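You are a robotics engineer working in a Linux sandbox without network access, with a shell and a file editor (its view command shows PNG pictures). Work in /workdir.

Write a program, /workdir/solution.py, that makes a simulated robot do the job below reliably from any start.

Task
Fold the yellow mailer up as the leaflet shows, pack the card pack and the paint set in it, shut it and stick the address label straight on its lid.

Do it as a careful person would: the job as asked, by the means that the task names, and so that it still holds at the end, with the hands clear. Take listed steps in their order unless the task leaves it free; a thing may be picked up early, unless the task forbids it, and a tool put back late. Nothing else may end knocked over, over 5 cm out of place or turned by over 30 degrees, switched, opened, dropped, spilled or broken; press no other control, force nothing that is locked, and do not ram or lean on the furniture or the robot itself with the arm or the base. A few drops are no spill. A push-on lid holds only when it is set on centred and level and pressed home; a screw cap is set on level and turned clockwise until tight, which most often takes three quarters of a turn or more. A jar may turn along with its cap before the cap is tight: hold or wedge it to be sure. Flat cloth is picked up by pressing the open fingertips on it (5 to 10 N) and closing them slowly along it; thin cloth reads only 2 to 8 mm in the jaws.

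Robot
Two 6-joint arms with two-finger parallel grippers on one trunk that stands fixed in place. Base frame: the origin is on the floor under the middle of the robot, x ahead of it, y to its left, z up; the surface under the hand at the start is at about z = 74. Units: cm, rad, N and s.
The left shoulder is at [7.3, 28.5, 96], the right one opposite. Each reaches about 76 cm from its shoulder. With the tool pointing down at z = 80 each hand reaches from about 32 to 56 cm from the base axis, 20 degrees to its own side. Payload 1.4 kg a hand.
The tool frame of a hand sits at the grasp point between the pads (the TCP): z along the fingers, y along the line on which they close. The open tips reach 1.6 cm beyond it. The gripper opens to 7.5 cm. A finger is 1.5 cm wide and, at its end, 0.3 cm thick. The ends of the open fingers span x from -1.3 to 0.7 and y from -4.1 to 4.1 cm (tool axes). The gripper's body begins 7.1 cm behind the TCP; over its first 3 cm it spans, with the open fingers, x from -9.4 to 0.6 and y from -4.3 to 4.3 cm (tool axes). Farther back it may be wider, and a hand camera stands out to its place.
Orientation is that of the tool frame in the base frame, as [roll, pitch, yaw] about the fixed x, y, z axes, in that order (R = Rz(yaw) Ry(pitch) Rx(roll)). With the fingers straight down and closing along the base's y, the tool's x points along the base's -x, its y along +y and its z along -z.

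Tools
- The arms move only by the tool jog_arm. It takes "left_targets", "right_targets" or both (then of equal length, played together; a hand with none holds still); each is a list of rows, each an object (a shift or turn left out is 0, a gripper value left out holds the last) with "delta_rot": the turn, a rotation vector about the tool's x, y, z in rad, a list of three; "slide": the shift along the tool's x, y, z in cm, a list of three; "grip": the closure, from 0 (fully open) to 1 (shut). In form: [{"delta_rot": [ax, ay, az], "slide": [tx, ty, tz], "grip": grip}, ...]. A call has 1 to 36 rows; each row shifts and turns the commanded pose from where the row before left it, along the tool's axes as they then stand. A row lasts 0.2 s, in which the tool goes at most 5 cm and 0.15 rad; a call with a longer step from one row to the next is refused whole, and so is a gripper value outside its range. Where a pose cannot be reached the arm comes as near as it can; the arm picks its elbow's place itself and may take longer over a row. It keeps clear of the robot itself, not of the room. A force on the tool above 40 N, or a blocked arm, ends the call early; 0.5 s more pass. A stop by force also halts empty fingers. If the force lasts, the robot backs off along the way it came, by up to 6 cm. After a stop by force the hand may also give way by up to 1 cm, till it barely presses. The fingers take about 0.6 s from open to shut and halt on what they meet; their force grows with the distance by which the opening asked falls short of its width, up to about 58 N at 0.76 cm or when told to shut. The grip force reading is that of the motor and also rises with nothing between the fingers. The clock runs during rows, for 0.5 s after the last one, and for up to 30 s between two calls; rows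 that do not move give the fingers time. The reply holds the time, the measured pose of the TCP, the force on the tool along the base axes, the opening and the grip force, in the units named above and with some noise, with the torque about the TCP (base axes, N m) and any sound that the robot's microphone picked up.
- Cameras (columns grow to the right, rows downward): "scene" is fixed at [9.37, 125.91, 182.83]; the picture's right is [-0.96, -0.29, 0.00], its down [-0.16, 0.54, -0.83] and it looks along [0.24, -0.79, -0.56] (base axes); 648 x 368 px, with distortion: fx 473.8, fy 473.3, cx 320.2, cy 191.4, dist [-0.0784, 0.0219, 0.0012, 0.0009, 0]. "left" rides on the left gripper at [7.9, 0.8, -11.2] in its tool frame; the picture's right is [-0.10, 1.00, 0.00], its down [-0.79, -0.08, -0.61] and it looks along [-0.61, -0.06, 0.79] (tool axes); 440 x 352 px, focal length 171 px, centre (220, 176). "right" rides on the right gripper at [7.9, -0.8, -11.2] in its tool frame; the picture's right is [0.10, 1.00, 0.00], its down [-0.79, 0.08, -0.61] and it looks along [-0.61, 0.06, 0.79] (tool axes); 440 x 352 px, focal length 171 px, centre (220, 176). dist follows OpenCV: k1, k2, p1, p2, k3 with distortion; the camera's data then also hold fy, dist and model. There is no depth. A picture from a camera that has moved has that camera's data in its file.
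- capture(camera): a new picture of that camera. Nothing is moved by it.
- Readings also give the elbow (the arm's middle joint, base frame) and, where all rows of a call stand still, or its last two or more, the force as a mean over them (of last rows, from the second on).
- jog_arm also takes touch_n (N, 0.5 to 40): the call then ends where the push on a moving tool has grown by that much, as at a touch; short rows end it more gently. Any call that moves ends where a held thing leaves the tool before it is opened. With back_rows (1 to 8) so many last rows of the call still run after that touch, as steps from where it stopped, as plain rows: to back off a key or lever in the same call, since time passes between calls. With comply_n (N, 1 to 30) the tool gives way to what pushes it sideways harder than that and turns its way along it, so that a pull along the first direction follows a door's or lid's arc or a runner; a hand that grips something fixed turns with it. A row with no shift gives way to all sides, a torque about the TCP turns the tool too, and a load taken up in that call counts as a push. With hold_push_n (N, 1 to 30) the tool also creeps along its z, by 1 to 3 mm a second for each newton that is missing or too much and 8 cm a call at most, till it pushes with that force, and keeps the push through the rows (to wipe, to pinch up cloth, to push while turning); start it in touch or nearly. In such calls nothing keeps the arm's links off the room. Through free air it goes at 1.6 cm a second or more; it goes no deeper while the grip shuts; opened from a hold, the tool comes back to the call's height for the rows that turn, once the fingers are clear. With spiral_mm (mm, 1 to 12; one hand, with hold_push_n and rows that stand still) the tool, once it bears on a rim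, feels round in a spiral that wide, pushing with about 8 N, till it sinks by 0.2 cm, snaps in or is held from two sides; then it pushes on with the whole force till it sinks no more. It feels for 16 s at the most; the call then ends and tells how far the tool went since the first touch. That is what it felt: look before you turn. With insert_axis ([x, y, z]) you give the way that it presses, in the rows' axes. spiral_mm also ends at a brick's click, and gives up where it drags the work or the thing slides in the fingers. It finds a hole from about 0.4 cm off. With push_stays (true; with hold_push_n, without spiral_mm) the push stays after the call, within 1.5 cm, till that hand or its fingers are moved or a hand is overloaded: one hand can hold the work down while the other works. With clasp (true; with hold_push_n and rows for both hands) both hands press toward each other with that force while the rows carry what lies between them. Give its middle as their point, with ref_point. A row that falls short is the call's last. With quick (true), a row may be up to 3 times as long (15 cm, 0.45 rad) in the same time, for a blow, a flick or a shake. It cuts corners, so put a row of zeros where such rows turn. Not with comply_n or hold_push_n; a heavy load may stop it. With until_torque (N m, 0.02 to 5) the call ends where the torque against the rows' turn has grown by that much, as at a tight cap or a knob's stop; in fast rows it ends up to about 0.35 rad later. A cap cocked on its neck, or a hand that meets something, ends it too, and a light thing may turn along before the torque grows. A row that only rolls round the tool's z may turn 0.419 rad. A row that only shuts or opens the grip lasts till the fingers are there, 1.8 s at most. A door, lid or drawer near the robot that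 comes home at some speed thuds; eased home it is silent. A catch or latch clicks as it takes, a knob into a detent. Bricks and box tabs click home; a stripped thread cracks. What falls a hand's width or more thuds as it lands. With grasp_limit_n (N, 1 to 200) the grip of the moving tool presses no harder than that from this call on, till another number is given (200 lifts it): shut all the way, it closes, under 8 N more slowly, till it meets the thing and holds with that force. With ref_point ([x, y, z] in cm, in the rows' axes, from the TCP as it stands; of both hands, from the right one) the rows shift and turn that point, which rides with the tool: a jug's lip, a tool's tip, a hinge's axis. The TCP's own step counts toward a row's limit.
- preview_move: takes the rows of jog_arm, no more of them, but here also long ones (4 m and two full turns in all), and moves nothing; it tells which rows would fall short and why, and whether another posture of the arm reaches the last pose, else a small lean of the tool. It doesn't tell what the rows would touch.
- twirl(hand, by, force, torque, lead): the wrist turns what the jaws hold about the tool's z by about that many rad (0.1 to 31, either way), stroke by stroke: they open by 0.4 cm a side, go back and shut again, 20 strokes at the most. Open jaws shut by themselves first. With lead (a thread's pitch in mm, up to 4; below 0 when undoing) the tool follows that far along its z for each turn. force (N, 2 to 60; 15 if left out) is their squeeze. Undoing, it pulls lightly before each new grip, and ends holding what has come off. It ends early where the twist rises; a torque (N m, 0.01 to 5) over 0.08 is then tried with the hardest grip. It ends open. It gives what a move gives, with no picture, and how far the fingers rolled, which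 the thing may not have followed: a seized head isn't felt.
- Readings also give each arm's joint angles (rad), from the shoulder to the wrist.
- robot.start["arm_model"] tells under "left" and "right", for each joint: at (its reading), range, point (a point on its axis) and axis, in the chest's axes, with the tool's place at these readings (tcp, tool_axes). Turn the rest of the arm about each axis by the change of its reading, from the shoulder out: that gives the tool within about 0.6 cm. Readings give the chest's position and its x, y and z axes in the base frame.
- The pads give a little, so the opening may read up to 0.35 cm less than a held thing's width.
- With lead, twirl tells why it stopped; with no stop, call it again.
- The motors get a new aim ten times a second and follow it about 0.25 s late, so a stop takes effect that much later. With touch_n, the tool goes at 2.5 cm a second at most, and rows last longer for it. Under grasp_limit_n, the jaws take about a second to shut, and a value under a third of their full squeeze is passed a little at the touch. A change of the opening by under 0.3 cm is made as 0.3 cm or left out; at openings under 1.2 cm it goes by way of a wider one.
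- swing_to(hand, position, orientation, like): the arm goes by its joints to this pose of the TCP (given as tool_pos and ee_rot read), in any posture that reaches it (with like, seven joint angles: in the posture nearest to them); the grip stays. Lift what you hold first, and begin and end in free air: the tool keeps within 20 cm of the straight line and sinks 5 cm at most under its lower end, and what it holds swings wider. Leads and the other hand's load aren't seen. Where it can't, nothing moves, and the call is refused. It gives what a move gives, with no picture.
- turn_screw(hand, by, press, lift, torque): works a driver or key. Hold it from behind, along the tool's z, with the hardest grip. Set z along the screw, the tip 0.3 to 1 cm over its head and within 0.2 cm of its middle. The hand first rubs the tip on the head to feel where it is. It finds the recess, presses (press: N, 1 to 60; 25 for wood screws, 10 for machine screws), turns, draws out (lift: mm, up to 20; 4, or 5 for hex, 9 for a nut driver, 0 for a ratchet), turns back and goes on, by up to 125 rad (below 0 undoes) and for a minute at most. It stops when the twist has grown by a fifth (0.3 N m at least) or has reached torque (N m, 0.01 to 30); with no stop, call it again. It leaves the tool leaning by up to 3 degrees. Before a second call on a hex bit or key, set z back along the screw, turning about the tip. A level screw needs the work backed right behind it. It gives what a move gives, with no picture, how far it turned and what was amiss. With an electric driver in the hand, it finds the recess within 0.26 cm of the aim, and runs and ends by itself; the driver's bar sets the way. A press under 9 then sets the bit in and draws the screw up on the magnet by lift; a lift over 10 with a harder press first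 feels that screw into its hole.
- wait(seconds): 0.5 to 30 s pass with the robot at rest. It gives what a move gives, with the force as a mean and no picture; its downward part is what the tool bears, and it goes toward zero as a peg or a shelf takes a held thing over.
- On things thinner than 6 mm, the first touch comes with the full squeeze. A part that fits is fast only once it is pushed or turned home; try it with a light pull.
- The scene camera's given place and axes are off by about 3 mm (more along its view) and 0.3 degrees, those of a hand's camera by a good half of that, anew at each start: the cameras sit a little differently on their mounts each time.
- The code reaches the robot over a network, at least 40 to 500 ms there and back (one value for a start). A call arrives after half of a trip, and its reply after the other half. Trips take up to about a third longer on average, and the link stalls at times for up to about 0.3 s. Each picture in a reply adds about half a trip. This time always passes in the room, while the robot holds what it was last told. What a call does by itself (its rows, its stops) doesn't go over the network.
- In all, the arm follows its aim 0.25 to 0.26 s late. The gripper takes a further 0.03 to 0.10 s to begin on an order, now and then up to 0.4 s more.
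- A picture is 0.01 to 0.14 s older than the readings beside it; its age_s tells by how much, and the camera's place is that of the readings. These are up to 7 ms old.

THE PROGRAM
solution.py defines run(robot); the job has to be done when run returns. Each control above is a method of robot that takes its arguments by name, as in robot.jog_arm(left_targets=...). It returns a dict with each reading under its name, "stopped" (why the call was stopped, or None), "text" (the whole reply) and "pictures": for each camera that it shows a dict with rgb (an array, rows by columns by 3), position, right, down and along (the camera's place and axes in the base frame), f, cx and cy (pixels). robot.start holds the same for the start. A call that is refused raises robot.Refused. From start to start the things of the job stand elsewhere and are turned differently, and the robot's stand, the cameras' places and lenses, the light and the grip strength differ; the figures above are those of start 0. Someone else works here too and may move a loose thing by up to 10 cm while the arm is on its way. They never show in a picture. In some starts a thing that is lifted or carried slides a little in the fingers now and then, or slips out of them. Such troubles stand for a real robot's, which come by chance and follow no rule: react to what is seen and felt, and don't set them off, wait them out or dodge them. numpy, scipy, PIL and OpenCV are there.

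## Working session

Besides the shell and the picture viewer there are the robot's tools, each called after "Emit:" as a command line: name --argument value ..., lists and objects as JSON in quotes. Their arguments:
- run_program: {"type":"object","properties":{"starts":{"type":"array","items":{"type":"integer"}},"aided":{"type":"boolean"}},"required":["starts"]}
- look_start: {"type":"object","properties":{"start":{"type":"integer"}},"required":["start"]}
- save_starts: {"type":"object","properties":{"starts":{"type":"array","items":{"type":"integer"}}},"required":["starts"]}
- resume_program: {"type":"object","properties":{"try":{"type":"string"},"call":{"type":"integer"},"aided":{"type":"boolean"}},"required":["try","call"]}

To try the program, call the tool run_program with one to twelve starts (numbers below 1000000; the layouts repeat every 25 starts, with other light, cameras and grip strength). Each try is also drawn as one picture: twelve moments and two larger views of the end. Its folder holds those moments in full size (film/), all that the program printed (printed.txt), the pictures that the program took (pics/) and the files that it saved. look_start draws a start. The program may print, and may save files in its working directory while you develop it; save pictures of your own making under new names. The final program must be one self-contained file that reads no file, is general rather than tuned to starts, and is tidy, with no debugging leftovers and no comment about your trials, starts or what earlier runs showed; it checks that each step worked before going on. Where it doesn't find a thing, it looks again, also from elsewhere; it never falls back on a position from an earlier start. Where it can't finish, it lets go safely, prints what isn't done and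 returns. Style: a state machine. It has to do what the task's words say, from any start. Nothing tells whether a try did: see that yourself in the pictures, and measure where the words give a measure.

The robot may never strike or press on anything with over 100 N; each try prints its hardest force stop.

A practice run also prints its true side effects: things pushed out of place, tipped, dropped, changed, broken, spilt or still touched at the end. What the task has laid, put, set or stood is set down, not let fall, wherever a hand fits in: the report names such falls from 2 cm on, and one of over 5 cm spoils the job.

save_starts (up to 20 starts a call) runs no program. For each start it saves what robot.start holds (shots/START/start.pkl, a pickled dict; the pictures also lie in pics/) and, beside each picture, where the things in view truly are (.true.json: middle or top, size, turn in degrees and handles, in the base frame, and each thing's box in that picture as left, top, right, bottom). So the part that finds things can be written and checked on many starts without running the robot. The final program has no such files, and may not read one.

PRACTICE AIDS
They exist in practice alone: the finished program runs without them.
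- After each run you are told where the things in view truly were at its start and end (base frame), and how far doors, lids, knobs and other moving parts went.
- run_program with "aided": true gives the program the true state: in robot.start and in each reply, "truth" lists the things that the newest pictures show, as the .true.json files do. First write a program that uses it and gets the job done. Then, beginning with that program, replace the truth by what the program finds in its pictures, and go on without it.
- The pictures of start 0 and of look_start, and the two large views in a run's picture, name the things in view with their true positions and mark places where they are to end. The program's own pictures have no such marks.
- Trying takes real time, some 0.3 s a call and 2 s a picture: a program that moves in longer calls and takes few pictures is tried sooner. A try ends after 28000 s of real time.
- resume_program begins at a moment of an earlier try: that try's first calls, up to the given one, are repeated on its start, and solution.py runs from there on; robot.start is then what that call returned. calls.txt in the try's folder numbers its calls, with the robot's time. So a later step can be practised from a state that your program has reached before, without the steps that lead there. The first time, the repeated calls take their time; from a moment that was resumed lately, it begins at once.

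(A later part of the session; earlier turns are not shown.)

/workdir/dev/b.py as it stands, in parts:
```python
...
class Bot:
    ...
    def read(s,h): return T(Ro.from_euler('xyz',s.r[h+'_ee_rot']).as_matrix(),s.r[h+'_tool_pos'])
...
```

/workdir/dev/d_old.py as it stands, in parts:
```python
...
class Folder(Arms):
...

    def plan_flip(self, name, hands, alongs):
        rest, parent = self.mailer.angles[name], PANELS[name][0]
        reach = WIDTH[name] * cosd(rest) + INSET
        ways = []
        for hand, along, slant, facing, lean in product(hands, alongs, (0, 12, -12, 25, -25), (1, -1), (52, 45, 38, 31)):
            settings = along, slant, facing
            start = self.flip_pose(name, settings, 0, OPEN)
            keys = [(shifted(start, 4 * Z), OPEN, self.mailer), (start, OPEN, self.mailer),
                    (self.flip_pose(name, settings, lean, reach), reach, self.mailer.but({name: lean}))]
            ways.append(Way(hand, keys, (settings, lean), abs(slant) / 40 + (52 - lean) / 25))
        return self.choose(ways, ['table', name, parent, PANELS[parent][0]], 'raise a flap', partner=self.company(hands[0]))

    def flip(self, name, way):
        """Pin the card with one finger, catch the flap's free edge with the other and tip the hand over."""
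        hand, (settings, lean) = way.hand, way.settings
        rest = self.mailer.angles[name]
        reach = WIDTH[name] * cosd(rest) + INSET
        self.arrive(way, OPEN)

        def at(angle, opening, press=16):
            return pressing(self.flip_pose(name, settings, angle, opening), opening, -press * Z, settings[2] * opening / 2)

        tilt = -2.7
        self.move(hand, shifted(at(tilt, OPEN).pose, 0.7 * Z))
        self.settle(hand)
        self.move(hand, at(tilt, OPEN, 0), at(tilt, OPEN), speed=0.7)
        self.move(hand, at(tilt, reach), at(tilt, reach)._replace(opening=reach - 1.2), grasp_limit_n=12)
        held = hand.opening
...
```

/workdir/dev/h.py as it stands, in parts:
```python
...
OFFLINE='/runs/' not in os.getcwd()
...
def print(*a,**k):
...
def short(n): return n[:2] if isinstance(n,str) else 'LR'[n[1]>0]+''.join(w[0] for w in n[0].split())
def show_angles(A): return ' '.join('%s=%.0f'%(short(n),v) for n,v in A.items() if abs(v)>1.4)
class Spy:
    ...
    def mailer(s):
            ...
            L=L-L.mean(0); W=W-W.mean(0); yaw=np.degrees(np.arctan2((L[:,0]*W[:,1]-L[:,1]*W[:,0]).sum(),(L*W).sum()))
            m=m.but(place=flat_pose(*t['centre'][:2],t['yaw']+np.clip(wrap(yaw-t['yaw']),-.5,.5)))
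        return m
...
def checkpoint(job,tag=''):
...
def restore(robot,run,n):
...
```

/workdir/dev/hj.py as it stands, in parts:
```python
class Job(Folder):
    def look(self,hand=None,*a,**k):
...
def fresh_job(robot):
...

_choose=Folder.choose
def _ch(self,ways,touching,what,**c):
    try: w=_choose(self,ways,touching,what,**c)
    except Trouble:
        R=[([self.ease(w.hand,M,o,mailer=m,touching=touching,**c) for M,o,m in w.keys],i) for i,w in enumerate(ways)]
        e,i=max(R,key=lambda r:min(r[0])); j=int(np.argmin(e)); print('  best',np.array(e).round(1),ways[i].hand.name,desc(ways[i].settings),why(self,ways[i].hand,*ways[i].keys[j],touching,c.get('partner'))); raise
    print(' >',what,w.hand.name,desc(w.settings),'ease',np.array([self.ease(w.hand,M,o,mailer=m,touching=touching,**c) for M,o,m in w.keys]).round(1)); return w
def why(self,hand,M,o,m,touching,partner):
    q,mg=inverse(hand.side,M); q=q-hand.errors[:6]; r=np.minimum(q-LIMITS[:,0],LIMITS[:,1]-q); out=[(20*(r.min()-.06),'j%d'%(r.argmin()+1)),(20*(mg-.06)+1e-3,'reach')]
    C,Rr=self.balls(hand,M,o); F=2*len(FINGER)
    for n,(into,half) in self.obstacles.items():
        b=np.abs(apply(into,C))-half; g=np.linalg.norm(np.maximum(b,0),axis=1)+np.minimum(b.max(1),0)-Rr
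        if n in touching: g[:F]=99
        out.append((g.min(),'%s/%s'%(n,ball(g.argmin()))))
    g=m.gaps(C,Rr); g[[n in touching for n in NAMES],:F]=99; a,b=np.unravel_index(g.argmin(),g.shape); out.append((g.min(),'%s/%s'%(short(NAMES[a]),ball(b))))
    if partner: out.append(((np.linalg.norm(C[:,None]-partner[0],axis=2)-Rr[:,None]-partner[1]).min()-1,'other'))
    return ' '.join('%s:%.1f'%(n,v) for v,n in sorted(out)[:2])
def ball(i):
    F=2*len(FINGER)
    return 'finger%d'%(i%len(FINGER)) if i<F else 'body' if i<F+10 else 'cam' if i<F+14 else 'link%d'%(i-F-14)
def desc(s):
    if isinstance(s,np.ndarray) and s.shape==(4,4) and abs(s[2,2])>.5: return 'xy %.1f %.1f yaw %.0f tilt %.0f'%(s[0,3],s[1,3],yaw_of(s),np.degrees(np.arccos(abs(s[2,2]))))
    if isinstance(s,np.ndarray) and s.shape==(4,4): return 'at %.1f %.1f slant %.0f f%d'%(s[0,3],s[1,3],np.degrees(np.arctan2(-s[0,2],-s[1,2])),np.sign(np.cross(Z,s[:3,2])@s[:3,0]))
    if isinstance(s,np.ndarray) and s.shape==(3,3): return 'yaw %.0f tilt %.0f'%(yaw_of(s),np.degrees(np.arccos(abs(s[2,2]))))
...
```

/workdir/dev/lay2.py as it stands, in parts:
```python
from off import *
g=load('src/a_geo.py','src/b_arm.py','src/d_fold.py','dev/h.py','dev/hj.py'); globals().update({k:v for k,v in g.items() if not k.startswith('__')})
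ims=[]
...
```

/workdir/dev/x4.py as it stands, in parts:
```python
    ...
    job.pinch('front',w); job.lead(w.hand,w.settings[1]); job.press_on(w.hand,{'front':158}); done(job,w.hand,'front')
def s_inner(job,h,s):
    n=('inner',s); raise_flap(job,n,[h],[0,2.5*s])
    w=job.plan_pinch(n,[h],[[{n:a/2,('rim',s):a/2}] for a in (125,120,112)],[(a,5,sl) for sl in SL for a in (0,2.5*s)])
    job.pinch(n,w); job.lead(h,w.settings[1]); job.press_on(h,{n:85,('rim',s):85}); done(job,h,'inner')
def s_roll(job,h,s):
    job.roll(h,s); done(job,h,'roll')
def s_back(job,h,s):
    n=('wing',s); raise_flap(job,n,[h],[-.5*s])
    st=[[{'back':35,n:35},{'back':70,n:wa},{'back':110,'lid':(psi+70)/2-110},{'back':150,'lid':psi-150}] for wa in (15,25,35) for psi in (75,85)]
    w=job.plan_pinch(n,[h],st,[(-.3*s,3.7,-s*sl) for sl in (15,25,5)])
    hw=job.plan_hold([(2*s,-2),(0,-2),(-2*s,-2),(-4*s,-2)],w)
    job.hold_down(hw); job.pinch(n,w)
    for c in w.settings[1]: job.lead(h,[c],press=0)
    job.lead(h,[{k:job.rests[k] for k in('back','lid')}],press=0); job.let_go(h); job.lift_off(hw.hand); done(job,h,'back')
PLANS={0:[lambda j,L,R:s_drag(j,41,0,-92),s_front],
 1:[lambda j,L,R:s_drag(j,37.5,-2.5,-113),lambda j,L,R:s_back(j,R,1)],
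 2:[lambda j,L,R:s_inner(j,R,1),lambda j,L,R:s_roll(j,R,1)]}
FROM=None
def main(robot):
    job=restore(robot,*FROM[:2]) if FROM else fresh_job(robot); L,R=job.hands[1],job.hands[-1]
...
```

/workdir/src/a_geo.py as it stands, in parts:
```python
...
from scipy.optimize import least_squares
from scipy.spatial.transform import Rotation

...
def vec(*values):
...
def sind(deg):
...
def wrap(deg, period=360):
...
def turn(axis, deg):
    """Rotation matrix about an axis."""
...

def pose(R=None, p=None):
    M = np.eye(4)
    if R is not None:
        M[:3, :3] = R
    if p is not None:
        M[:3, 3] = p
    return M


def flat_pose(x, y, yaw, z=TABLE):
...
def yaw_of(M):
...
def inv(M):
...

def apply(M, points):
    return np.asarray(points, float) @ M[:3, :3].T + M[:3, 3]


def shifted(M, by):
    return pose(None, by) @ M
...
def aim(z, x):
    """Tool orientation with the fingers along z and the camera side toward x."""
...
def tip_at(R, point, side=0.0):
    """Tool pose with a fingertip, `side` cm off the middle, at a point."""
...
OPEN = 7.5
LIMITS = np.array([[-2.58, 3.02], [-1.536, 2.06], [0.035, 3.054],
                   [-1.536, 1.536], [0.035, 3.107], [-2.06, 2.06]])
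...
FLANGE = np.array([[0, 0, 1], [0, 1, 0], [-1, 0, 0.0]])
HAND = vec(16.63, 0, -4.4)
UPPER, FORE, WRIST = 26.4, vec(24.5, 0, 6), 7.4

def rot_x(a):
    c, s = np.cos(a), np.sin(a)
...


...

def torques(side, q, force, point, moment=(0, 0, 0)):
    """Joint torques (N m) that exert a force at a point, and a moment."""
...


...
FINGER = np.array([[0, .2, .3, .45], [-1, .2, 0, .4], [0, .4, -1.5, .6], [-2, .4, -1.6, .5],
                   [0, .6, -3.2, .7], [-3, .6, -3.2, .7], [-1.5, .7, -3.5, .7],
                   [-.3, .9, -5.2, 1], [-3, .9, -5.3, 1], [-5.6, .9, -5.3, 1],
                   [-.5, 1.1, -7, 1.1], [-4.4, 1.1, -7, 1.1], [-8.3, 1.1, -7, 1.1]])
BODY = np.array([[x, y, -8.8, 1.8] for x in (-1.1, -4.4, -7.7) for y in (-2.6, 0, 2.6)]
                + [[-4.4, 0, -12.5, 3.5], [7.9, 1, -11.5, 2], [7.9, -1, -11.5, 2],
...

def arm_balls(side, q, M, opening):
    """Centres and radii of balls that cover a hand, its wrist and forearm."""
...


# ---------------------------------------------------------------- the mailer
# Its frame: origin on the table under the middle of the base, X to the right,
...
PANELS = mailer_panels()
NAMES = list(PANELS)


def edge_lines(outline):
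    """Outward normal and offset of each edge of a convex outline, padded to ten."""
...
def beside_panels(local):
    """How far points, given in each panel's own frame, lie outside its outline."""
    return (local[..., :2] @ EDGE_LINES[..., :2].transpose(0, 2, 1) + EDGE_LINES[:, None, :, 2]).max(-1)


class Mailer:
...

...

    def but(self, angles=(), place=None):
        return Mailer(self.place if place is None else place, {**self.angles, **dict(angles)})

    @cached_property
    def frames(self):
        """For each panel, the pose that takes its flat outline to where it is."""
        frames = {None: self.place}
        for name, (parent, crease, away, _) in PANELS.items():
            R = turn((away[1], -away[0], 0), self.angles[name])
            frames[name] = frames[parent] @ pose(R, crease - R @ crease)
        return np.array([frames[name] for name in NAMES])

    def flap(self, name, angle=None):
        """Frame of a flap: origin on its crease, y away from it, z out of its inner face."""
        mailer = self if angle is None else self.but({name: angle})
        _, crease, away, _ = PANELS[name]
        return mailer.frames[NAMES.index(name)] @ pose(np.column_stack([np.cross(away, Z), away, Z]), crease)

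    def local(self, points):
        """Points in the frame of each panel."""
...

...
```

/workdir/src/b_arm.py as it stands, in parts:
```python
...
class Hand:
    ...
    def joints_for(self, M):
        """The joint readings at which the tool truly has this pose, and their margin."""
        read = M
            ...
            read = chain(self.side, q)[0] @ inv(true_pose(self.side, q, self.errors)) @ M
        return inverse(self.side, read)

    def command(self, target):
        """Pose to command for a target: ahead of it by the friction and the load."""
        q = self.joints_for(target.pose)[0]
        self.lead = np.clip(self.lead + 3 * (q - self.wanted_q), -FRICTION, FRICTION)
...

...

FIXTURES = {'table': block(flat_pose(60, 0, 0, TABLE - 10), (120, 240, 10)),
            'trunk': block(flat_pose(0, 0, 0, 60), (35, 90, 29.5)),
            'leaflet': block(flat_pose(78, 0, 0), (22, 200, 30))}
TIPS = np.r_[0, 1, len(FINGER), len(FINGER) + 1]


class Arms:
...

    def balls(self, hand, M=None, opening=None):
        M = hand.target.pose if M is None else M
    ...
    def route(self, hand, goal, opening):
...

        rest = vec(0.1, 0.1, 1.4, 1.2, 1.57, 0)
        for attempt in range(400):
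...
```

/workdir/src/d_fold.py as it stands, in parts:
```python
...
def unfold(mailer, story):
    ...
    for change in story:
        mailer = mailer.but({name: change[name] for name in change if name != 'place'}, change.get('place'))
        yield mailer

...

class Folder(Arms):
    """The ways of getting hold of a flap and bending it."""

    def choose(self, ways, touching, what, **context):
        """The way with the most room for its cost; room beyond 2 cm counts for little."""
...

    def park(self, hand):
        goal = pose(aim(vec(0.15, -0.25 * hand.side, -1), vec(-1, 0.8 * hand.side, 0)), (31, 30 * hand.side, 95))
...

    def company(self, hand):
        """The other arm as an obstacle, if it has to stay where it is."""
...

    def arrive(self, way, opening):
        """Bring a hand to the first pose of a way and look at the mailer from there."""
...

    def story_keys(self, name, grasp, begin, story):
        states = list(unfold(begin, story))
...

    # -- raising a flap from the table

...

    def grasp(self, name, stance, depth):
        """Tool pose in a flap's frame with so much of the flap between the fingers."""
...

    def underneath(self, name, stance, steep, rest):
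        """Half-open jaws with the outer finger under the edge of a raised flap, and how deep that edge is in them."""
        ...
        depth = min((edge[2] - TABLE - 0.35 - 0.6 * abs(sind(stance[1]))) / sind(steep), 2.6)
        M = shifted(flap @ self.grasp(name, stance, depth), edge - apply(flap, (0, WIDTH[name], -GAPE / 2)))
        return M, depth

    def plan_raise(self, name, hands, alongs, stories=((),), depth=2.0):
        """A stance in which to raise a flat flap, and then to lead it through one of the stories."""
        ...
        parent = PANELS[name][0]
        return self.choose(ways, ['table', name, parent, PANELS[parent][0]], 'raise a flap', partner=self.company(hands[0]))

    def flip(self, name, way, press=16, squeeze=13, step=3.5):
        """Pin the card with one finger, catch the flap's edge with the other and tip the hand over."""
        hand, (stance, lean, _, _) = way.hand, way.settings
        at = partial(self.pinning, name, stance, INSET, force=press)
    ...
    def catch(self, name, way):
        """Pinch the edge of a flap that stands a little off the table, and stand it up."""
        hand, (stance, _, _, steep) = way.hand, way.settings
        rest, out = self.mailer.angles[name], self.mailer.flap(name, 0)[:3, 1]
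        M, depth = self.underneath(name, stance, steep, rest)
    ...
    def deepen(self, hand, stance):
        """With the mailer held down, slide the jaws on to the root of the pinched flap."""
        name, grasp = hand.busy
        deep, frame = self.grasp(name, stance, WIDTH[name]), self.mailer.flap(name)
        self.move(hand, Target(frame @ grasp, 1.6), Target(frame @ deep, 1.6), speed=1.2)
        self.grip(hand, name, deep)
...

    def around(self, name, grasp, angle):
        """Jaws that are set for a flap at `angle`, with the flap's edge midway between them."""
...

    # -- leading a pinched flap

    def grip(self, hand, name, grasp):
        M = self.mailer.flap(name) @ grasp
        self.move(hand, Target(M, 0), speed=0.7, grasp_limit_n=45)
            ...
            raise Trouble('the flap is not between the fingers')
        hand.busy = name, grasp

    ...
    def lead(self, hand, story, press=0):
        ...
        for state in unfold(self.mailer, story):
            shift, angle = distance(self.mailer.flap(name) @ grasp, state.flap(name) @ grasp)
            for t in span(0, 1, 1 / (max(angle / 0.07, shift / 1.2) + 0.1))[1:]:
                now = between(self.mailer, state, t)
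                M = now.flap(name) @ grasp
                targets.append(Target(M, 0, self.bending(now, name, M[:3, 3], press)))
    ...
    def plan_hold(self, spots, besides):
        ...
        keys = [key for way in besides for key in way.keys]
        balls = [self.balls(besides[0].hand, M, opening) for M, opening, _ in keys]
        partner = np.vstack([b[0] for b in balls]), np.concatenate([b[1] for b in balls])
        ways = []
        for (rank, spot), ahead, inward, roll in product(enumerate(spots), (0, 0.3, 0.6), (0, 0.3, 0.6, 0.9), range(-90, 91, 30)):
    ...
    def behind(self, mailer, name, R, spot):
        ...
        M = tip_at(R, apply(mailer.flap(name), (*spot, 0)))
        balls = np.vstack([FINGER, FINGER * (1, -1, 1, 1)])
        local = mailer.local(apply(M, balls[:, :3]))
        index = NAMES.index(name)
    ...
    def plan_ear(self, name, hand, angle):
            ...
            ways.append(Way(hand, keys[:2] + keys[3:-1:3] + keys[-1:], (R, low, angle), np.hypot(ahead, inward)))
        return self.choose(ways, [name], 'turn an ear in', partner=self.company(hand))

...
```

```bash
cd /workdir; cp -r src dev/src_bak1; python3 - <<'EOF'
s=open('src/a_geo.py').read()
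a=s.index("def rot_x(a):"); b=s.index("def torques(")
new='''def rot(axis, angle):
    """Rotation matrices about a coordinate axis (0, 1 or 2), for any array of angles."""
    i, j = (axis + 1) % 3, (axis + 2) % 3
    R = np.zeros(np.shape(angle) + (3, 3))
    R[..., axis, axis] = 1
    R[..., i, i] = R[..., j, j] = np.cos(angle)
    R[..., j, i] = np.sin(angle)
    R[..., i, j] = -R[..., j, i]
    return R


def chain(side, q):
    """Tool poses, joint places and joint axes; side is +1 (left) or -1."""
    q = np.moveaxis(q, -1, 0)
    R = rot(2, -side * q[0])
    root = vec(6, 30 * side, 96) + 0 * R[..., 0]
    shoulder, across, vertical = root + 2 * R[..., 0], R[..., 1], R[..., 2]
    R = R @ rot(1, q[1])
    elbow = shoulder + UPPER * R[..., 2]
    R = R @ rot(1, q[2] - np.pi / 2)
    pitch = elbow + R @ FORE
    R = R @ rot(1, q[3])
    wrist, up = pitch + WRIST * R[..., 0], R[..., 2]
    R = R @ rot(2, side * (q[4] - np.pi / 2)) @ rot(0, -side * q[5])
    places = np.stack([root, shoulder, elbow, pitch, wrist, wrist], -2)
    axes = np.stack([-side * vertical, across, across, across, side * up, -side * R[..., 0]], -2)
    return pose(R @ FLANGE, wrist + R @ HAND), places, axes


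def inverse(side, M):
    """Joint angles for tool poses, and by how much the arm is short of full stretch."""
    R = M[..., :3, :3] @ FLANGE.T
    x, y, z = np.moveaxis(M[..., :3, 3] - R @ HAND - vec(6, 30 * side, 96), -1, 0)
    bearing = np.arctan2(y, x)
    L = rot(2, -bearing) @ R
    yaw, pitch = np.arcsin(np.clip(L[..., 1, 0], -1, 1)), np.arctan2(-L[..., 2, 0], L[..., 0, 0])
    N = rot(2, -yaw) @ rot(1, -pitch) @ L
    out, up = np.hypot(x, y) - 2 - WRIST * np.cos(pitch), z + WRIST * np.sin(pitch)
    fore, reach = np.hypot(FORE[0], FORE[2]), np.hypot(out, up)
    bend = np.arccos(np.clip((reach ** 2 - UPPER ** 2 - fore ** 2) / (2 * UPPER * fore), -1, 1))
    q1 = np.arctan2(out, up) - np.arctan2(fore * np.sin(bend), UPPER + fore * np.cos(bend))
    q2 = bend + np.arctan2(FORE[2], FORE[0])
    q = np.stack([-side * bearing, q1, q2, pitch - q1 - q2 + np.pi / 2,
                  side * yaw + np.pi / 2, -side * np.arctan2(N[..., 2, 1], N[..., 1, 1])], -1)
    return q, UPPER + fore - reach


'''
s=s[:a]+new+s[b:]
s=s.replace('''def pose(R=None, p=None):
    M = np.eye(4)
    if R is not None:
        M[:3, :3] = R
    if p is not None:
        M[:3, 3] = p
    return M
''','''def pose(R=None, p=(0, 0, 0)):
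    M = np.zeros(np.shape(p)[:-1] + (4, 4))
    M[..., :3, :3] = np.eye(3) if R is None else R
    M[..., :3, 3], M[..., 3, 3] = p, 1
    return M
''')
s=s.replace('''def apply(M, points):
    return np.asarray(points, float) @ M[:3, :3].T + M[:3, 3]
''','''def apply(M, points):
    """Move points by a pose, or sets of points by a stack of poses."""
    shift = M[:3, 3] if M.ndim == 2 else M[..., None, :3, 3]
    return np.asarray(points, float) @ M[..., :3, :3].swapaxes(-1, -2) + shift
''')
a=s.index("def arm_balls("); b=s.index("# ---------------------------------------------------------------- the mailer")
new='''HAND_BALLS = np.vstack([FINGER, FINGER * (1, -1, 1, 1), BODY])
JAW_TRAVEL = np.repeat([Y / 2, -Y / 2, 0 * Y], (len(FINGER), len(FINGER), len(BODY)), axis=0)
RADII = np.r_[HAND_BALLS[:, 3], 5.6, 3.8, 3.8, 4.5, 4.3, 4.8, 4.0]
FINGERS = 2 * len(FINGER)


def arm_balls(side, M, opening):
    """Centres of the balls that cover a hand, its wrist and its forearm."""
    _, places, axes = chain(side, inverse(side, M)[0])
    elbow, pitch, wrist = np.moveaxis(places[..., 2:5, :], -2, 0)
    up, back = side * axes[..., 4, :], (elbow - pitch) / np.linalg.norm(FORE)
    links = [wrist + 3 * up, wrist - 2.5 * up, pitch - 3 * side * axes[..., 3, :], pitch,
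             (pitch + wrist) / 2 + 4 * up, pitch + 6 * back, pitch + 12 * back]
    hand = apply(M, HAND_BALLS[:, :3] + np.multiply.outer(opening, JAW_TRAVEL))
    return np.concatenate([hand, np.stack(links, -2)], -2)


'''
s=s[:a]+new+s[b:]
s=s.replace("    return (local[..., :2] @ EDGE_LINES[..., :2].transpose(0, 2, 1) + EDGE_LINES[:, None, :, 2]).max(-1)\n",
'''    return (EDGE_LINES[..., :2] @ local[..., :2].swapaxes(-1, -2) + EDGE_LINES[..., 2:]).max(-2)


def in_frames(frames, points):
    """Points in the frame of each panel."""
    return (points[..., None, :, :] - frames[..., None, :3, 3]) @ frames[..., :3, :3]


def panel_gaps(frames, centres):
    """Distance of each panel (rows) from each point (columns)."""
    local = in_frames(frames, centres)
    return np.hypot(np.maximum(beside_panels(local), 0), local[..., 2] - CARD / 2) - CARD / 2
''')
a=s.index("    def local(self, points):"); s=s[:a].rstrip()+'\n'
s=s.replace('''    def but(self, angles=(), place=None):
        return Mailer(self.place if place is None else place, {**self.angles, **dict(angles)})
''','''    def but(self, changes):
        """The mailer with other angles for some flaps, or in another 'place'."""
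        angles = {**self.angles, **changes}
        return Mailer(angles.pop('place', self.place), angles)
''')
a=s.index("    @cached_property\n    def frames")
s=s[:a]+'''    @cached_property
    def frames(self):
        """For each panel, the pose that takes its flat outline to where it is."""
        bends = CREASES @ pose(rot(0, np.radians([self.angles[name] for name in NAMES])), 0 * CREASES[:, 0, :3]) @ UNCREASE
        frames = {None: self.place}
        for name, bend in zip(NAMES, bends):
            frames[name] = frames[PANELS[name][0]] @ bend
        return np.array([frames[name] for name in NAMES])

    def flap(self, name, angle=None):
        """Frame of a flap: origin on its crease, y away from it, z out of its inner face."""
        frame = self.frames[NAMES.index(name)] @ CREASES[NAMES.index(name)]
        return frame if angle is None else frame @ pose(turn(X, angle - self.angles[name]))
'''
s=s.replace("NAMES = list(PANELS)\n",'''NAMES = list(PANELS)
CREASES = np.array([pose(np.column_stack([np.cross(away, Z), away, Z]), crease) for _, crease, away, _ in PANELS.values()])
UNCREASE = np.linalg.inv(CREASES)
''')
open('src/a_geo.py','w').write(s)

s=open('src/b_arm.py').read()
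s=s.replace('''truly has this pose, and their margin."""''','''truly has this pose."""''').replace("        return inverse(self.side, read)\n","        return inverse(self.side, read)[0]\n").replace("q = self.joints_for(target.pose)[0]","q = self.joints_for(target.pose)")
s=s.replace('''    def command(self, target):''','''    def room(self, M):
        """How far poses are from the arm's limits, in a measure like centimetres."""
        q, slack = inverse(self.side, M)
        q = q - self.errors[:6]
        return np.minimum(20 * np.minimum(q - LIMITS[:, 0], LIMITS[:, 1] - q).min(-1), 2 * slack) - 1.2

    def balls(self):
        return arm_balls(self.side, self.target.pose, self.target.opening)

    def command(self, target):''')
a=s.index("    def balls(self, hand, M=None"); b=s.index("        rest = vec(0.1")
s=s[:a]+'''    def clearance(self, hand, poses, opening, frames, touching=(), partner=None):
        """For each pose, the least gap of an arm from the room, the mailer's panels and the other arm.

        The fingers may meet whatever `touching` names."""
        centres = arm_balls(hand.side, poses, opening)
        gaps = panel_gaps(frames, centres) - RADII
        gaps[:, [name in touching for name in NAMES], :FINGERS] = np.inf
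        gaps = [gaps.min((1, 2))]
        for name, obstacle in self.obstacles.items():
            gaps.append((outside(obstacle, centres) - RADII)[:, FINGERS * (name in touching):].min(1))
        if partner is not None:
            apart = cdist(centres.reshape(-1, 3), partner.reshape(-1, 3)) - np.resize(RADII, partner.size // 3)
            gaps.append((apart.min(1).reshape(len(poses), -1) - RADII).min(1) - 1)
        return np.min(gaps, axis=0)

    def route(self, hand, goal, opening):
        """A path of poses to the goal that is straight in the joints between a few waypoints."""
        begin, side = hand.target.pose, hand.side
        gaps = partial(self.clearance, hand, opening=max(opening, hand.target.opening),
                       frames=self.mailer.frames, partner=self.other(hand).balls())
        ends = np.array([begin, goal])
        tight = gaps(ends)

        def leg(a, b):
            count = int(np.ceil(max(np.abs((b - a) * (50, 50, 40, 32, 28, 22)).sum() / 4.5, 1)))
            poses = chain(side, np.linspace(a, b, count + 1)[1:])[0]
            need = (tight - 0.3 + 0.15 * cdist(poses[:, :3, 3], ends[:, :3, 3])).min(1)
            return list(poses) if np.all(gaps(poses) >= np.minimum(need, 2.0)) else None

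'''+s[b:]
s=s.replace('''FIXTURES = {''','''def outside(obstacle, points):
    """Distance of points from an obstacle."""
    into, half = obstacle
    beyond = np.abs(apply(into, points)) - half
    return np.linalg.norm(np.maximum(beyond, 0), axis=-1) + np.minimum(beyond.max(-1), 0)


FIXTURES = {''').replace("TIPS = np.r_[0, 1, len(FINGER), len(FINGER) + 1]\n","")
open('src/b_arm.py','w').write(s)
s=open('src/a_geo.py').read()
s=s.replace("from scipy.spatial.transform","from scipy.spatial.distance import cdist\nfrom scipy.spatial.transform")
open('src/a_geo.py','w').write(s)

s=open('src/d_fold.py').read()
s=s.replace("        mailer = mailer.but({name: change[name] for name in change if name != 'place'}, change.get('place'))\n","        mailer = mailer.but(change)\n")
a=s.index("    def choose("); b=s.index("    def park(")
s=s[:a]+'''    def choose(self, ways, touching, what, partner=None):
        """The way with the most room for its cost; room beyond 2 cm counts for little.

        The other arm counts as an obstacle if it has to stay where it is."""
        def score(room, cost):
            return np.minimum(np.minimum(room, 1.6 + 0.2 * room), 2.8) - cost

        best, best_score = None, -np.inf
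        for hand in dict.fromkeys(way.hand for way in ways):
            mine = [way for way in ways if way.hand is hand]
            other = self.other(hand).balls() if partner is None and self.other(hand).busy else partner
            poses = np.array([[key[0] for key in way.keys] for way in mine])
            costs, rooms = np.array([way.cost for way in mine]), hand.room(poses).min(1)
            order = np.argsort(-score(rooms, costs), kind='stable')
            for i in range(0, len(order), 12):
                some = [k for k in order[i:i + 12] if rooms[k] > 0 and score(rooms[k], costs[k]) > best_score]
                if not some:
                    continue
                keys = [key for k in some for key in mine[k].keys]
                gaps = self.clearance(hand, poses[some].reshape(-1, 4, 4), np.array([key[1] for key in keys]),
                                      np.array([key[2].frames for key in keys]), touching, other)
                for k, room in zip(some, np.minimum(rooms[some], gaps.reshape(len(some), -1).min(1))):
                    if room > 0 and score(room, costs[k]) > best_score:
                        best, best_score = mine[k], score(room, costs[k])
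        if best is None:
            raise Trouble('no room to ' + what)
        return best._replace(cost=2.8 - best_score)

'''+s[b:]
a=s.index("    def company("); b=s.index("    def arrive("); s=s[:a]+s[b:]
s=s.replace(", partner=self.company(hands[0]))",")").replace(", partner=self.company(hand))",")")
a=s.index("    def story_keys("); b=s.index("    # -- raising a flap from the table"); s=s[:a]+s[b:]
s=s.replace('''class Folder(Arms):''','''def milestones(mailer, story):
    """The states of a story from its start on, with one more between every two."""
    states = [mailer, *unfold(mailer, story)]
    return states + [between(a, b, 0.5) for a, b in zip(states, states[1:])]


def grasp(name, stance, depth):
    """Tool pose in a flap's frame with so much of the flap between the fingers."""
    along, slant, facing = stance
    R = turn(X, -90) @ turn(Y, slant) @ aim(-Z, facing * X)
    return tip_at(R, (along, max(WIDTH[name] - depth, ROOT) + 0.6 * abs(sind(slant)), 0))


class Folder(Arms):''')
a=s.index("    def grasp("); b=s.index("    def underneath("); s=s[:a]+s[b:]
s=s.replace("self.grasp(","grasp(")
a=s.index("    def plan_raise("); b=s.index("    def flip(")
s=s[:a]+'''    def plan_flip(self, name, hands, alongs):
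        ways, raised = [], {lean: self.mailer.but({name: lean}) for lean in (48, 42, 36, 30)}
        for stance in product(alongs, (0, 12, -12, 25, -25), (1, -1)):
            start = self.astride(name, stance, INSET, 0, OPEN)
            for lean, state in raised.items():
                keys = [(shifted(start, 5 * Z), OPEN, self.mailer), (start, OPEN, self.mailer),
                        (self.astride(name, stance, INSET, lean, OPEN), OPEN, state)]
                ways += [Way(hand, keys, (stance, lean), abs(stance[1]) / 40 + (48 - lean) / 20) for hand in hands]
        parent = PANELS[name][0]
        return self.choose(ways, ['table', name, parent, PANELS[parent][0]], 'flip a flap')

    def plan_catch(self, name, hands, alongs, stories, depth=2.0):
        """A stance in which to catch a flipped flap, and then to lead it through one of the stories."""
        ways, out = [], self.mailer.flap(name, 0)[:3, 1]
        for steep in (55, 63, 70, 77):
            plots = [milestones(self.mailer.but({name: steep}), story) for story in stories]
            for stance in product(alongs, (0, 12, -12, 25, -25), (1, -1)):
                M, hold = shifted(self.underneath(name, stance, steep, 18)[0], out), grasp(name, stance, depth)
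                for rank, states in enumerate(plots):
                    keys = [(shifted(M, 5 * Z), GAPE, self.mailer), (M, GAPE, self.mailer)]
                    keys += [(state.flap(name) @ hold, CARD, state) for state in states]
                    cost = abs(stance[1]) / 40 + (steep - 55) / 20 + 0.2 * rank
                    ways += [Way(hand, keys, (stance, steep, stories[rank]), cost) for hand in hands]
        parent = PANELS[name][0]
        return self.choose(ways, ['table', name, parent, PANELS[parent][0]], 'catch a flap')

'''+s[b:]
s=s.replace("hand, (stance, lean, _, _) = way.hand","hand, (stance, lean) = way.hand").replace("hand, (stance, _, _, steep) = way.hand, way.settings\n","hand, (stance, steep, _) = way.hand, way.settings\n        self.arrive(way, GAPE)\n")
s=s.replace("        name, grasp = hand.busy\n        deep, frame","        name, hold = hand.busy\n        deep, frame").replace("Target(frame @ grasp, 1.6)","Target(frame @ hold, 1.6)")
a=s.index("    def around("); b=s.index("    # -- leading a pinched flap")
s=s[:a]+'''    def around(self, name, hold, angle):
        """Jaws that are set for a flap at `angle`, with the flap's edge midway between them."""
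        edge = lambda a: apply(self.mailer.flap(name, a), (0, WIDTH[name], 0))
        return shifted(self.mailer.flap(name, angle) @ hold, edge(None) - edge(angle))

    def plan_pinch(self, name, hands, alongs, stories, bends=(0, 20, 40), depth=2.6):
        ways = []
        for bend in bends:
            angle = self.mailer.angles[name] + bend
            plots = [milestones(self.mailer.but({name: angle}), story) for story in stories]
            for stance in product(alongs, (0, 15, -15, 30, -30), (1, -1)):
                hold = grasp(name, stance, depth)
                M = self.around(name, hold, angle)
                for rank, states in enumerate(plots):
                    keys = [(back_off(M, depth + 3.5), 6.5, self.mailer), (M, 6.5, self.mailer)]
                    keys += [(state.flap(name) @ hold, CARD, state) for state in states]
                    cost = abs(stance[1]) / 60 + abs(bend) / 100 + 0.2 * rank
                    ways += [Way(hand, keys, (hold, angle, stories[rank]), cost) for hand in hands]
        return self.choose(ways, [name], 'pinch a flap')

    def pinch(self, name, way):
        hand, (hold, angle, _) = way.hand, way.settings
        self.arrive(way, 6.5)
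        M = self.around(name, hold, angle)
        self.move(hand, back_off(M, 5), M)
        self.move(hand, Target(M, 0), grasp_limit_n=12)
        self.mailer, self.rests = self.mailer.but({name: angle}), dict(self.mailer.angles)
        self.grip(hand, name, hold)

'''+s[b:]
s=s.replace("def grip(self, hand, name, grasp):\n        M = self.mailer.flap(name) @ grasp","def grip(self, hand, name, hold):\n        M = self.mailer.flap(name) @ hold").replace("hand.busy = name, grasp","hand.busy = name, hold").replace("name, grasp = hand.busy","name, hold = hand.busy").replace("@ grasp, state.flap(name) @ grasp)","@ hold, state.flap(name) @ hold)").replace("now.flap(name) @ grasp","now.flap(name) @ hold")
s=s.replace('''        balls = [self.balls(besides[0].hand, M, opening) for M, opening, _ in keys]
        partner = np.vstack([b[0] for b in balls]), np.concatenate([b[1] for b in balls])
''','''        partner = arm_balls(-hand.side, np.array([key[0] for key in keys]), np.array([key[1] for key in keys]))
''')
s=s.replace("local = mailer.local(apply(M, balls[:, :3]))","local = in_frames(mailer.frames, apply(M, balls[:, :3]))").replace("balls = np.vstack([FINGER, FINGER * (1, -1, 1, 1)])","balls = HAND_BALLS[:FINGERS]")
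open('src/d_fold.py','w').write(s)

s=open('dev/h.py').read()
s=s.replace("m.but(place=flat_pose(*t['centre'][:2],t['yaw']+np.clip(wrap(yaw-t['yaw']),-.5,.5)))","m.but({'place':flat_pose(*t['centre'][:2],t['yaw']+np.clip(wrap(yaw-t['yaw']),-.5,.5))})")
open('dev/h.py','w').write(s)
s=open('dev/hj.py').read()
a=s.index("_choose=Folder.choose"); b=s.index("def ball(i)")
s=s[:a]+'''_choose=Folder.choose
QUIET=False
def eases(self,w,touching,partner):
    P=np.array([k[0] for k in w.keys]); o=self.other(w.hand); p=o.balls() if partner is None and o.busy else partner
    return np.minimum(w.hand.room(P),self.clearance(w.hand,P,np.array([k[1] for k in w.keys]),np.array([k[2].frames for k in w.keys]),touching,p)),p
def _ch(self,ways,touching,what,partner=None):
    if QUIET: return _choose(self,ways,touching,what,partner)
    try: w=_choose(self,ways,touching,what,partner)
    except Trouble:
        w=max(ways,key=lambda w:eases(self,w,touching,partner)[0].min()); e,p=eases(self,w,touching,partner); j=int(np.argmin(e)); print('  best',e.round(1),w.hand.name,desc(w.settings),why(self,w.hand,*w.keys[j],touching,p)); raise
    e,p=eases(self,w,touching,partner); j=int(np.argmin(e))
    print(' >',what,w.hand.name,desc(w.settings),'cost %.1f'%w.cost,'k%d'%j,why(self,w.hand,*w.keys[j],touching,p)); return w
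def why(self,hand,M,o,m,touching,partner):
    q,mg=inverse(hand.side,M); q=q-hand.errors[:6]; r=np.minimum(q-LIMITS[:,0],LIMITS[:,1]-q); out=[(20*(r.min()-.06),'j%d'%(r.argmin()+1)),(2*mg-1.2,'reach')]
    C=arm_balls(hand.side,M,o); F=FINGERS
    for n,ob in self.obstacles.items():
        g=outside(ob,C)-RADII
        if n in touching: g[:F]=99
        out.append((g.min(),'%s/%s'%(n,ball(g.argmin()))))
    g=panel_gaps(m.frames,C)-RADII; g[[n in touching for n in NAMES],:F]=99; a,b=np.unravel_index(g.argmin(),g.shape); out.append((g.min(),'%s/%s'%(short(NAMES[a]),ball(b))))
    if partner is not None: out.append(((cdist(C,partner.reshape(-1,3))-RADII[:,None]-np.resize(RADII,partner.size//3)).min()-1,'other'))
    return ' '.join('%s:%.1f'%(n,v) for v,n in sorted(out)[:2])
'''+s[b:]
open('dev/hj.py','w').write(s)
EOF
cat > dev/x5.py <<'EOF'

def done(job,h,tag):
    job.look(h); print(' =>',tag,show_angles(job.mailer.angles),job.mailer.place[:2,3],round(yaw_of(job.mailer.place))); checkpoint(job,tag)
def lift(job,n,f,w):
    need=max(14,w.settings[1]-48)
    if job.mailer.angles[n]<need: job.arrive(f,OPEN)
    for k in range(5):
        if job.mailer.angles[n]>need: break
        held=job.flip(n,f); job.look(f.hand); print(' flip',held,job.mailer.angles[n])
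        if OFFLINE: job.mailer=job.mailer.but({n:30})
    checkpoint(job,'flipped')
    job.catch(n,w)
    if job.other(w.hand).busy: job.deepen(w.hand,w.settings[0])
def s_front(job,L,R):
    place=flat_pose(35,-2,-108); A=[-4.5,4.5,-7,7]
    f=job.plan_flip('front',[R,L],A); w=job.plan_catch('front',[R,L],A,[[{'place':place},{'front':a}] for a in (145,138,131,124)]); h=w.hand
    lift(job,'front',f,w)
    job.lead(h,w.settings[2][:1],press=1); job.lead(h,w.settings[2][1:],press=6); job.relax(h,['front'],3); job.let_go(h); done(job,h,'front')
def s_back(job,h,s):
    n=('wing',s)
    st=[[{n:wa,'back':45},{'back':b,n:wb}] for b in (105,95,85) for wa,wb in ((45,45),(30,15))]
    f=job.plan_flip(n,[h],[0,1.*s]); w=job.plan_catch(n,[h],[0,1.*s],st,9)
    hw=job.plan_hold([(-3*s,-2),(-5*s,-2),(-7*s,-2)],[f,w])
    job.hold_down(hw); lift(job,n,f,w)
    for c in w.settings[2]: job.lead(h,[c])
    job.relax(h,['back',n]); job.let_go(h); done(job,h,'back')
def s_tuck(job,h,s):
    st=[[{'back':75,'tuck':t},{'back':105,'tuck':u},{'back':b,'tuck':u}] for b in (142,135) for t,u in ((35,10),(50,25),(20,5))]
    o=job.other(h); o.busy=None
    w=job.plan_pinch('tuck',[h],[0,4,-4],st,bends=(30,45,60)); o.busy=True; job.pinch('tuck',w)
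    job.lead(h,w.settings[2][:1]); job.lift_off(o); job.park(o)
    for c in w.settings[2][1:]: job.lead(h,[c],press=5)
    job.relax(h,['back','tuck'],3); job.let_go(h); done(job,h,'tuck')
def s_carry(job,L,R,*p):
    w=job.plan_pinch('front',[R,L],[-5,5],[[{'place':flat_pose(*p)}]]); job.pinch('front',w); h=w.hand
    job.lead(h,w.settings[2],press=1); job.relax(h,['front'],1); job.let_go(h); done(job,h,'carried')
def s_ears(job,h,s):
    ns=[('front ear',s),('back ear',s)]
    ws=[job.plan_ear(n,h,130) for n in ns]
    hw=job.plan_hold([(-3*s,0),(-5*s,0),(-7*s,0)],ws); job.hold_down(hw)
    for n,w in zip(ns,ws): job.turn_ear(n,w); job.look(h); print(' =>',show_angles(job.mailer.angles))
    job.lift_off(hw.hand); done(job,h,'ears')
def s_side(job,h,s):
    n=('inner',s); o=('outer',s); A=[0,2*s,-2*s]
    f=job.plan_flip(n,[h],A); w=job.plan_catch(n,[h],A,[[{n:a},{o:45,n:a-45},{o:88,n:a-88}] for a in (138,132,126,120)],9)
    m=job.mailer; job.mailer=m.but({n:62,o:42}); rw=job.plan_roll(h,s); job.mailer=m
    hw=job.plan_hold([(-3*s,0),(-5*s,0),(-7*s,0)],[f,w,rw]); job.hold_down(hw)
    lift(job,n,f,w)
    for c in w.settings[2]: job.lead(h,[c])
    job.relax(h,[n,o]); job.let_go(h); done(job,h,'lifted')
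def s_roll(job,h,s):
    job.roll(s,job.plan_roll(h,s)); job.lift_off(job.other(h)); done(job,h,'rolled')
PLANS={0:[s_front,lambda j,L,R:s_back(j,R,1),lambda j,L,R:s_tuck(j,R,1),lambda j,L,R:s_carry(j,L,R,41,0,-90),lambda j,L,R:s_ears(j,R,1),lambda j,L,R:s_side(j,R,1),lambda j,L,R:s_roll(j,R,1)]}
FROM=None
def main(robot):
    job=restore(robot,*FROM[:2]) if FROM else fresh_job(robot); L,R=job.hands[1],job.hands[-1]
    for f in PLANS[VAR][FROM[2] if FROM else 0:]: f(job,L,R)
EOF
cd dev; VAR=0 ./o x5.py
```

```text
 > flip a flap left ((4.5, 25, 1), 48) cost 1.2 k2 j4:3.0 Lo/finger4:3.1
 > catch a flap right ((-4.5, -12, -1), 77, (, fr=138)) cost 3.9 k1 trunk/link1:0.5 Rfe/finger0:3.9
 flip False 0.0
 => front fr=73 [35. -2.] -108
 > flip a flap right ((1.0, 25, 1), 36) cost 1.7 k1 goods/finger3:3.8 Rbe/finger2:4.5
 > catch a flap right ((0, -12, 1), 55, (Rw=30 ba=45, ba=95 Rw=15)) cost 2.7 k1 goods/finger5:1.0 tu/finger1:4.6
 > hold the mailer down left xy -3.4 -2.1 yaw -14 tilt 17 cost 0.9 k1 fr/body:2.5 other:5.4
 flip False 0.0
 => back fr=73 ba=48 Rw=28 [35. -2.] -108
 > pinch a flap right (at 0.4 4.6 slant 15 f1, 60.0, (ba=75 tu=20, ba=105 tu=5, ba=135 tu=5)) cost 3.2 k1 li/finger0:1.4 reach:5.8
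 => tuck fr=73 ba=71 tu=14 Rw=28 [35. -2.] -108
 > pinch a flap right (at -5.0 5.0 slant -0 f-1, 93.03999999999999, ()) cost 0.8 k2 Rfe/finger4:3.2 table/finger0:4.4
 => carried fr=73 ba=71 tu=14 Rw=28 [41.  0.] -90
 > turn an ear in right (yaw 120 tilt 0, -0.4, 130) cost 0.8 k1 fr/finger7:2.1 table/finger0:2.8
 > turn an ear in right (yaw 124 tilt 29, 0.4, 130) cost 2.5 k0 Rw/finger7:0.9 table/finger0:7.0
 > hold the mailer down left xy -5.4 -0.4 yaw -85 tilt 23 cost 1.2 k1 Lw/finger12:2.2 other:3.7
 => fr=73 ba=71 tu=14 Rfe=73 Rw=28
 => fr=73 ba=71 tu=14 Rfe=73 Rbe=73 Rw=28
 => ears fr=73 ba=71 tu=14 Rfe=73 Rbe=73 Rw=28 [41.  0.] -90
  best [ 1.2  0.5 -0.3] right ((0, 12, 1), 42) Rbe/finger5:-0.3 goods/finger0:7.0
TROUBLE no room to flip a flap
cpu 2.501368284225464
```

```bash
cd /workdir; python3 - <<'EOF'
s=open('dev/x5.py').read()
a=s.index("def s_ears"); b=s.index("def s_roll")
s=s[:a]+'''def s_inner(job,h,s):
    n=('inner',s); A=[0,2*s,-2*s]
    f=job.plan_flip(n,[h],A); w=job.plan_catch(n,[h],A,[[{n:a}] for a in (132,126,120,114)])
    lift(job,n,f,w); job.lead(h,w.settings[2],press=5); job.relax(h,[n],3); job.let_go(h); done(job,h,'inner')
def plan_lift(job,h,s):
    n=('inner',s); o=('outer',s)
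    return job.plan_pinch(n,[h],[0,2*s,-2*s],[[{o:45,n:a/2+20},{o:88,n:a-88}] for a in (128,120,112)],bends=(0,15,30),depth=3.5)
def s_ears(job,h,s):
    ns=[('front ear',s),('back ear',s)]; n=('inner',s); o=('outer',s)
    ws=[job.plan_ear(e,h,130) for e in ns]; m=job.mailer
    job.mailer=m.but({e:72 for e in ns}); w=plan_lift(job,h,s)
    job.mailer=job.mailer.but({o:42}); rw=job.plan_roll(h,s); job.mailer=m
    hw=job.plan_hold([(-3*s,0),(-5*s,0),(-7*s,0)],ws+[w,rw]); job.hold_down(hw)
    for n,w in zip(ns,ws): job.turn_ear(n,w); done(job,h,'ear')
def s_side(job,h,s):
    n=('inner',s); o=('outer',s); w=plan_lift(job,h,s); job.pinch(n,w)
    for c in w.settings[2]: job.lead(h,[c])
    job.relax(h,[n,o]); job.let_go(h); done(job,h,'lifted')
'''+s[b:]
s=s.replace("lambda j,L,R:s_ears(j,R,1),","lambda j,L,R:s_inner(j,R,1),lambda j,L,R:s_ears(j,R,1),")
open('dev/x5.py','w').write(s)
EOF
cd dev; VAR=0 ./o x5.py | tail -16; ./mk dev/x5.py
```

```text
 > flip a flap right ((2, 12, 1), 48) cost 1.1 k1 Rw/finger12:2.0 goods/finger2:3.2
 > catch a flap right ((2, 12, 1), 63, (Ri=132)) cost 1.6 k1 goods/finger4:1.9 Rfe/finger0:6.2
 flip False 0.0
 => inner fr=73 ba=71 tu=14 Rw=28 Ri=70 [41.  0.] -90
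 > turn an ear in right (yaw 120 tilt 0, -0.4, 130) cost 0.9 k2 Ri/finger5:1.9 table/finger0:3.2
 > turn an ear in right (yaw 124 tilt 29, 0.4, 130) cost 2.7 k2 Ri/finger8:0.7 table/finger0:2.8
 > pinch a flap right (at 0.8 4.1 slant 30 f1, 69.56, (Ro=45 Ri=80, Ro=88 Ri=32)) cost 1.5 k3 Rfe/finger0:2.0 table/finger0:7.4
 > roll a side wall right (1, -10, 1) cost 1.9 k5 Rw/body:1.3 trunk/cam:10.4
 > hold the mailer down left xy -7.8 -0.4 yaw -61 tilt 34 cost 1.6 k1 Lw/body:2.2 other:3.5
 => ear fr=73 ba=71 tu=14 Rfe=73 Rw=28 Ri=70 [41.  0.] -90
 => ear fr=73 ba=71 tu=14 Rfe=73 Rbe=73 Rw=28 Ri=70 [41.  0.] -90
 > pinch a flap right (at 0.8 4.1 slant 30 f1, 69.56, (Ro=45 Ri=80, Ro=88 Ri=32)) cost 1.5 k3 Rfe/finger0:2.0 other:6.3
 => lifted fr=73 ba=71 tu=14 Rfe=73 Rbe=73 Rw=28 Ro=44 Ri=52 [41.  0.] -90
 > roll a side wall right (1, -10, 1) cost 1.9 k5 Rw/body:1.3 trunk/cam:10.4
 => rolled fr=73 ba=71 tu=14 Rfe=73 Rbe=73 Rw=28 Ro=44 Ri=52 [41.  0.] -90
cpu 3.031027317047119
```

Emit:
run_program --starts '[1]' --aided true

```text
start 1: the program ran to its end; ended at 150 s after 99 calls; force stops 0; side effects: parcel is still touched; picture: runs/031_start1/film.png
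truly, at the start (base frame, cm): yellow mailer middle [36.7, 1.4, 74.1], turned -88.0 degrees; card pack middle [44.5, -31.8, 76.0], turned -172.0 degrees; yellow mailer inside top [37.1, 1.4, 74.3], turned -88.0 degrees; paint set middle [45.1, -41.8, 76.0], turned -179.0 degrees; address label middle [42.7, 30.3, 81.5], turned -73.0 degrees; yellow mailer left front ear middle [27.6, 12.8, 74.1], turned to -0.0 degrees (shut 90.0, open 0.0); yellow mailer left outer wall middle [36.4, 13.8, 74.1], turned to -0.0 degrees (shut 90.0, open 0.0); yellow mailer left wall top middle [36.3, 17.2, 74.1], turned to 0.0 degrees (shut 90.0, open 0.0); yellow mailer front wall middle [27.8, 1.2, 74.1], turned to 0.0 degrees (shut 90.0, open 0.0); yellow mailer left inner wall middle [36.2, 20.5, 74.1], turned to 0.0 degrees (shut 90.0, open 0.0); yellow mailer left back ear middle [45.2, 13.3, 74.1], turned to 0.0 degrees (shut 90.0, open 0.0); yellow mailer back wall middle [45.7, 1.7, 74.1], turned to -0.0 degrees (shut 90.0, open 0.0); yellow mailer right inner wall middle [37.2, -17.7, 74.1], turned to 0.0 degrees (shut 90.0, open 0.0); yellow mailer right wall top middle [37.1, -14.3, 74.1], turned to 0.0 degrees (shut 90.0, open 0.0); yellow mailer right front ear middle [28.2, -10.4, 74.1], turned to -0.0 degrees (shut 90.0, open 0.0); yellow mailer right outer wall middle [37.1, -11.0, 74.1], turned to -0.0 degrees (shut 90.0, open 0.0)
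truly, at the end (base frame, cm): yellow mailer middle [34.4, -1.8, 74.1], turned -108.0 degrees; card pack middle [44.5, -31.8, 76.0], turned -172.0 degrees; yellow mailer inside top [34.7, -1.9, 74.3], turned -108.0 degrees; paint set middle [45.1, -41.8, 76.0], turned -179.0 degrees; address label middle [42.7, 30.3, 81.5], turned -73.0 degrees; yellow mailer front wall middle [27.9, 0.4, 77.0], turned to 73.0 degrees (shut 90.0, open 0.0); yellow mailer right lid wing middle [48.0, -17.3, 74.2], turned to 0.3 degrees (shut 90.0, open 0.0); yellow mailer left front ear middle [31.6, 11.4, 76.9], turned to -1.1 degrees (shut 90.0, open 0.0); yellow mailer left outer wall middle [38.3, 10.0, 74.2], turned to 0.0 degrees (shut 90.0, open 0.0); yellow mailer right back ear middle [39.1, -15.5, 74.2], turned to 0.9 degrees (shut 90.0, open 0.0); yellow mailer back wall middle [42.9, -4.6, 74.1], turned to -0.0 degrees (shut 90.0, open 0.0); yellow mailer left wall top middle [39.3, 13.2, 74.2], turned to 0.0 degrees (shut 90.0, open 0.0); yellow mailer lid middle [51.2, -7.3, 74.2], turned to -0.0 degrees (shut 90.0, open 0.0); yellow mailer left back ear middle [46.4, 6.5, 74.2], turned to 0.1 degrees (shut 90.0, open 0.0); yellow mailer tuck flap middle [59.2, -10.0, 74.2], turned to 0.1 degrees (shut 90.0, open 0.0); yellow mailer left inner wall middle [40.4, 16.4, 74.2], turned to 0.0 degrees (shut 90.0, open 0.0)
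truly, parts that move: yellow mailer left front ear turns from 90 (shut) to 0 (open) degrees: -0 at the start, -5.7 to -0 on the way, -1.1 at the end; yellow mailer left outer wall turns from 90 (shut) to 0 (open) degrees: -0 at the start, -0 to 0.3 on the way, 0 at the end; yellow mailer left wall top turns from 90 (shut) to 0 (open) degrees: 0 at the start, 0 to 0 on the way, 0 at the end; yellow mailer front wall turns from 90 (shut) to 0 (open) degrees: 0 at the start, 0 to 140.5 on the way, 73 at the end; yellow mailer left inner wall turns from 90 (shut) to 0 (open) degrees: 0 at the start, 0 to 0 on the way, 0 at the end; yellow mailer left back ear turns from 90 (shut) to 0 (open) degrees: 0 at the start, 0 to 0.1 on the way, 0.1 at the end; yellow mailer back wall turns from 90 (shut) to 0 (open) degrees: -0 at the start, -0.3 to 1.6 on the way, -0 at the end; yellow mailer right inner wall turns from 90 (shut) to 0 (open) degrees: 0 at the start, 0 to 0 on the way, -0 at the end
```

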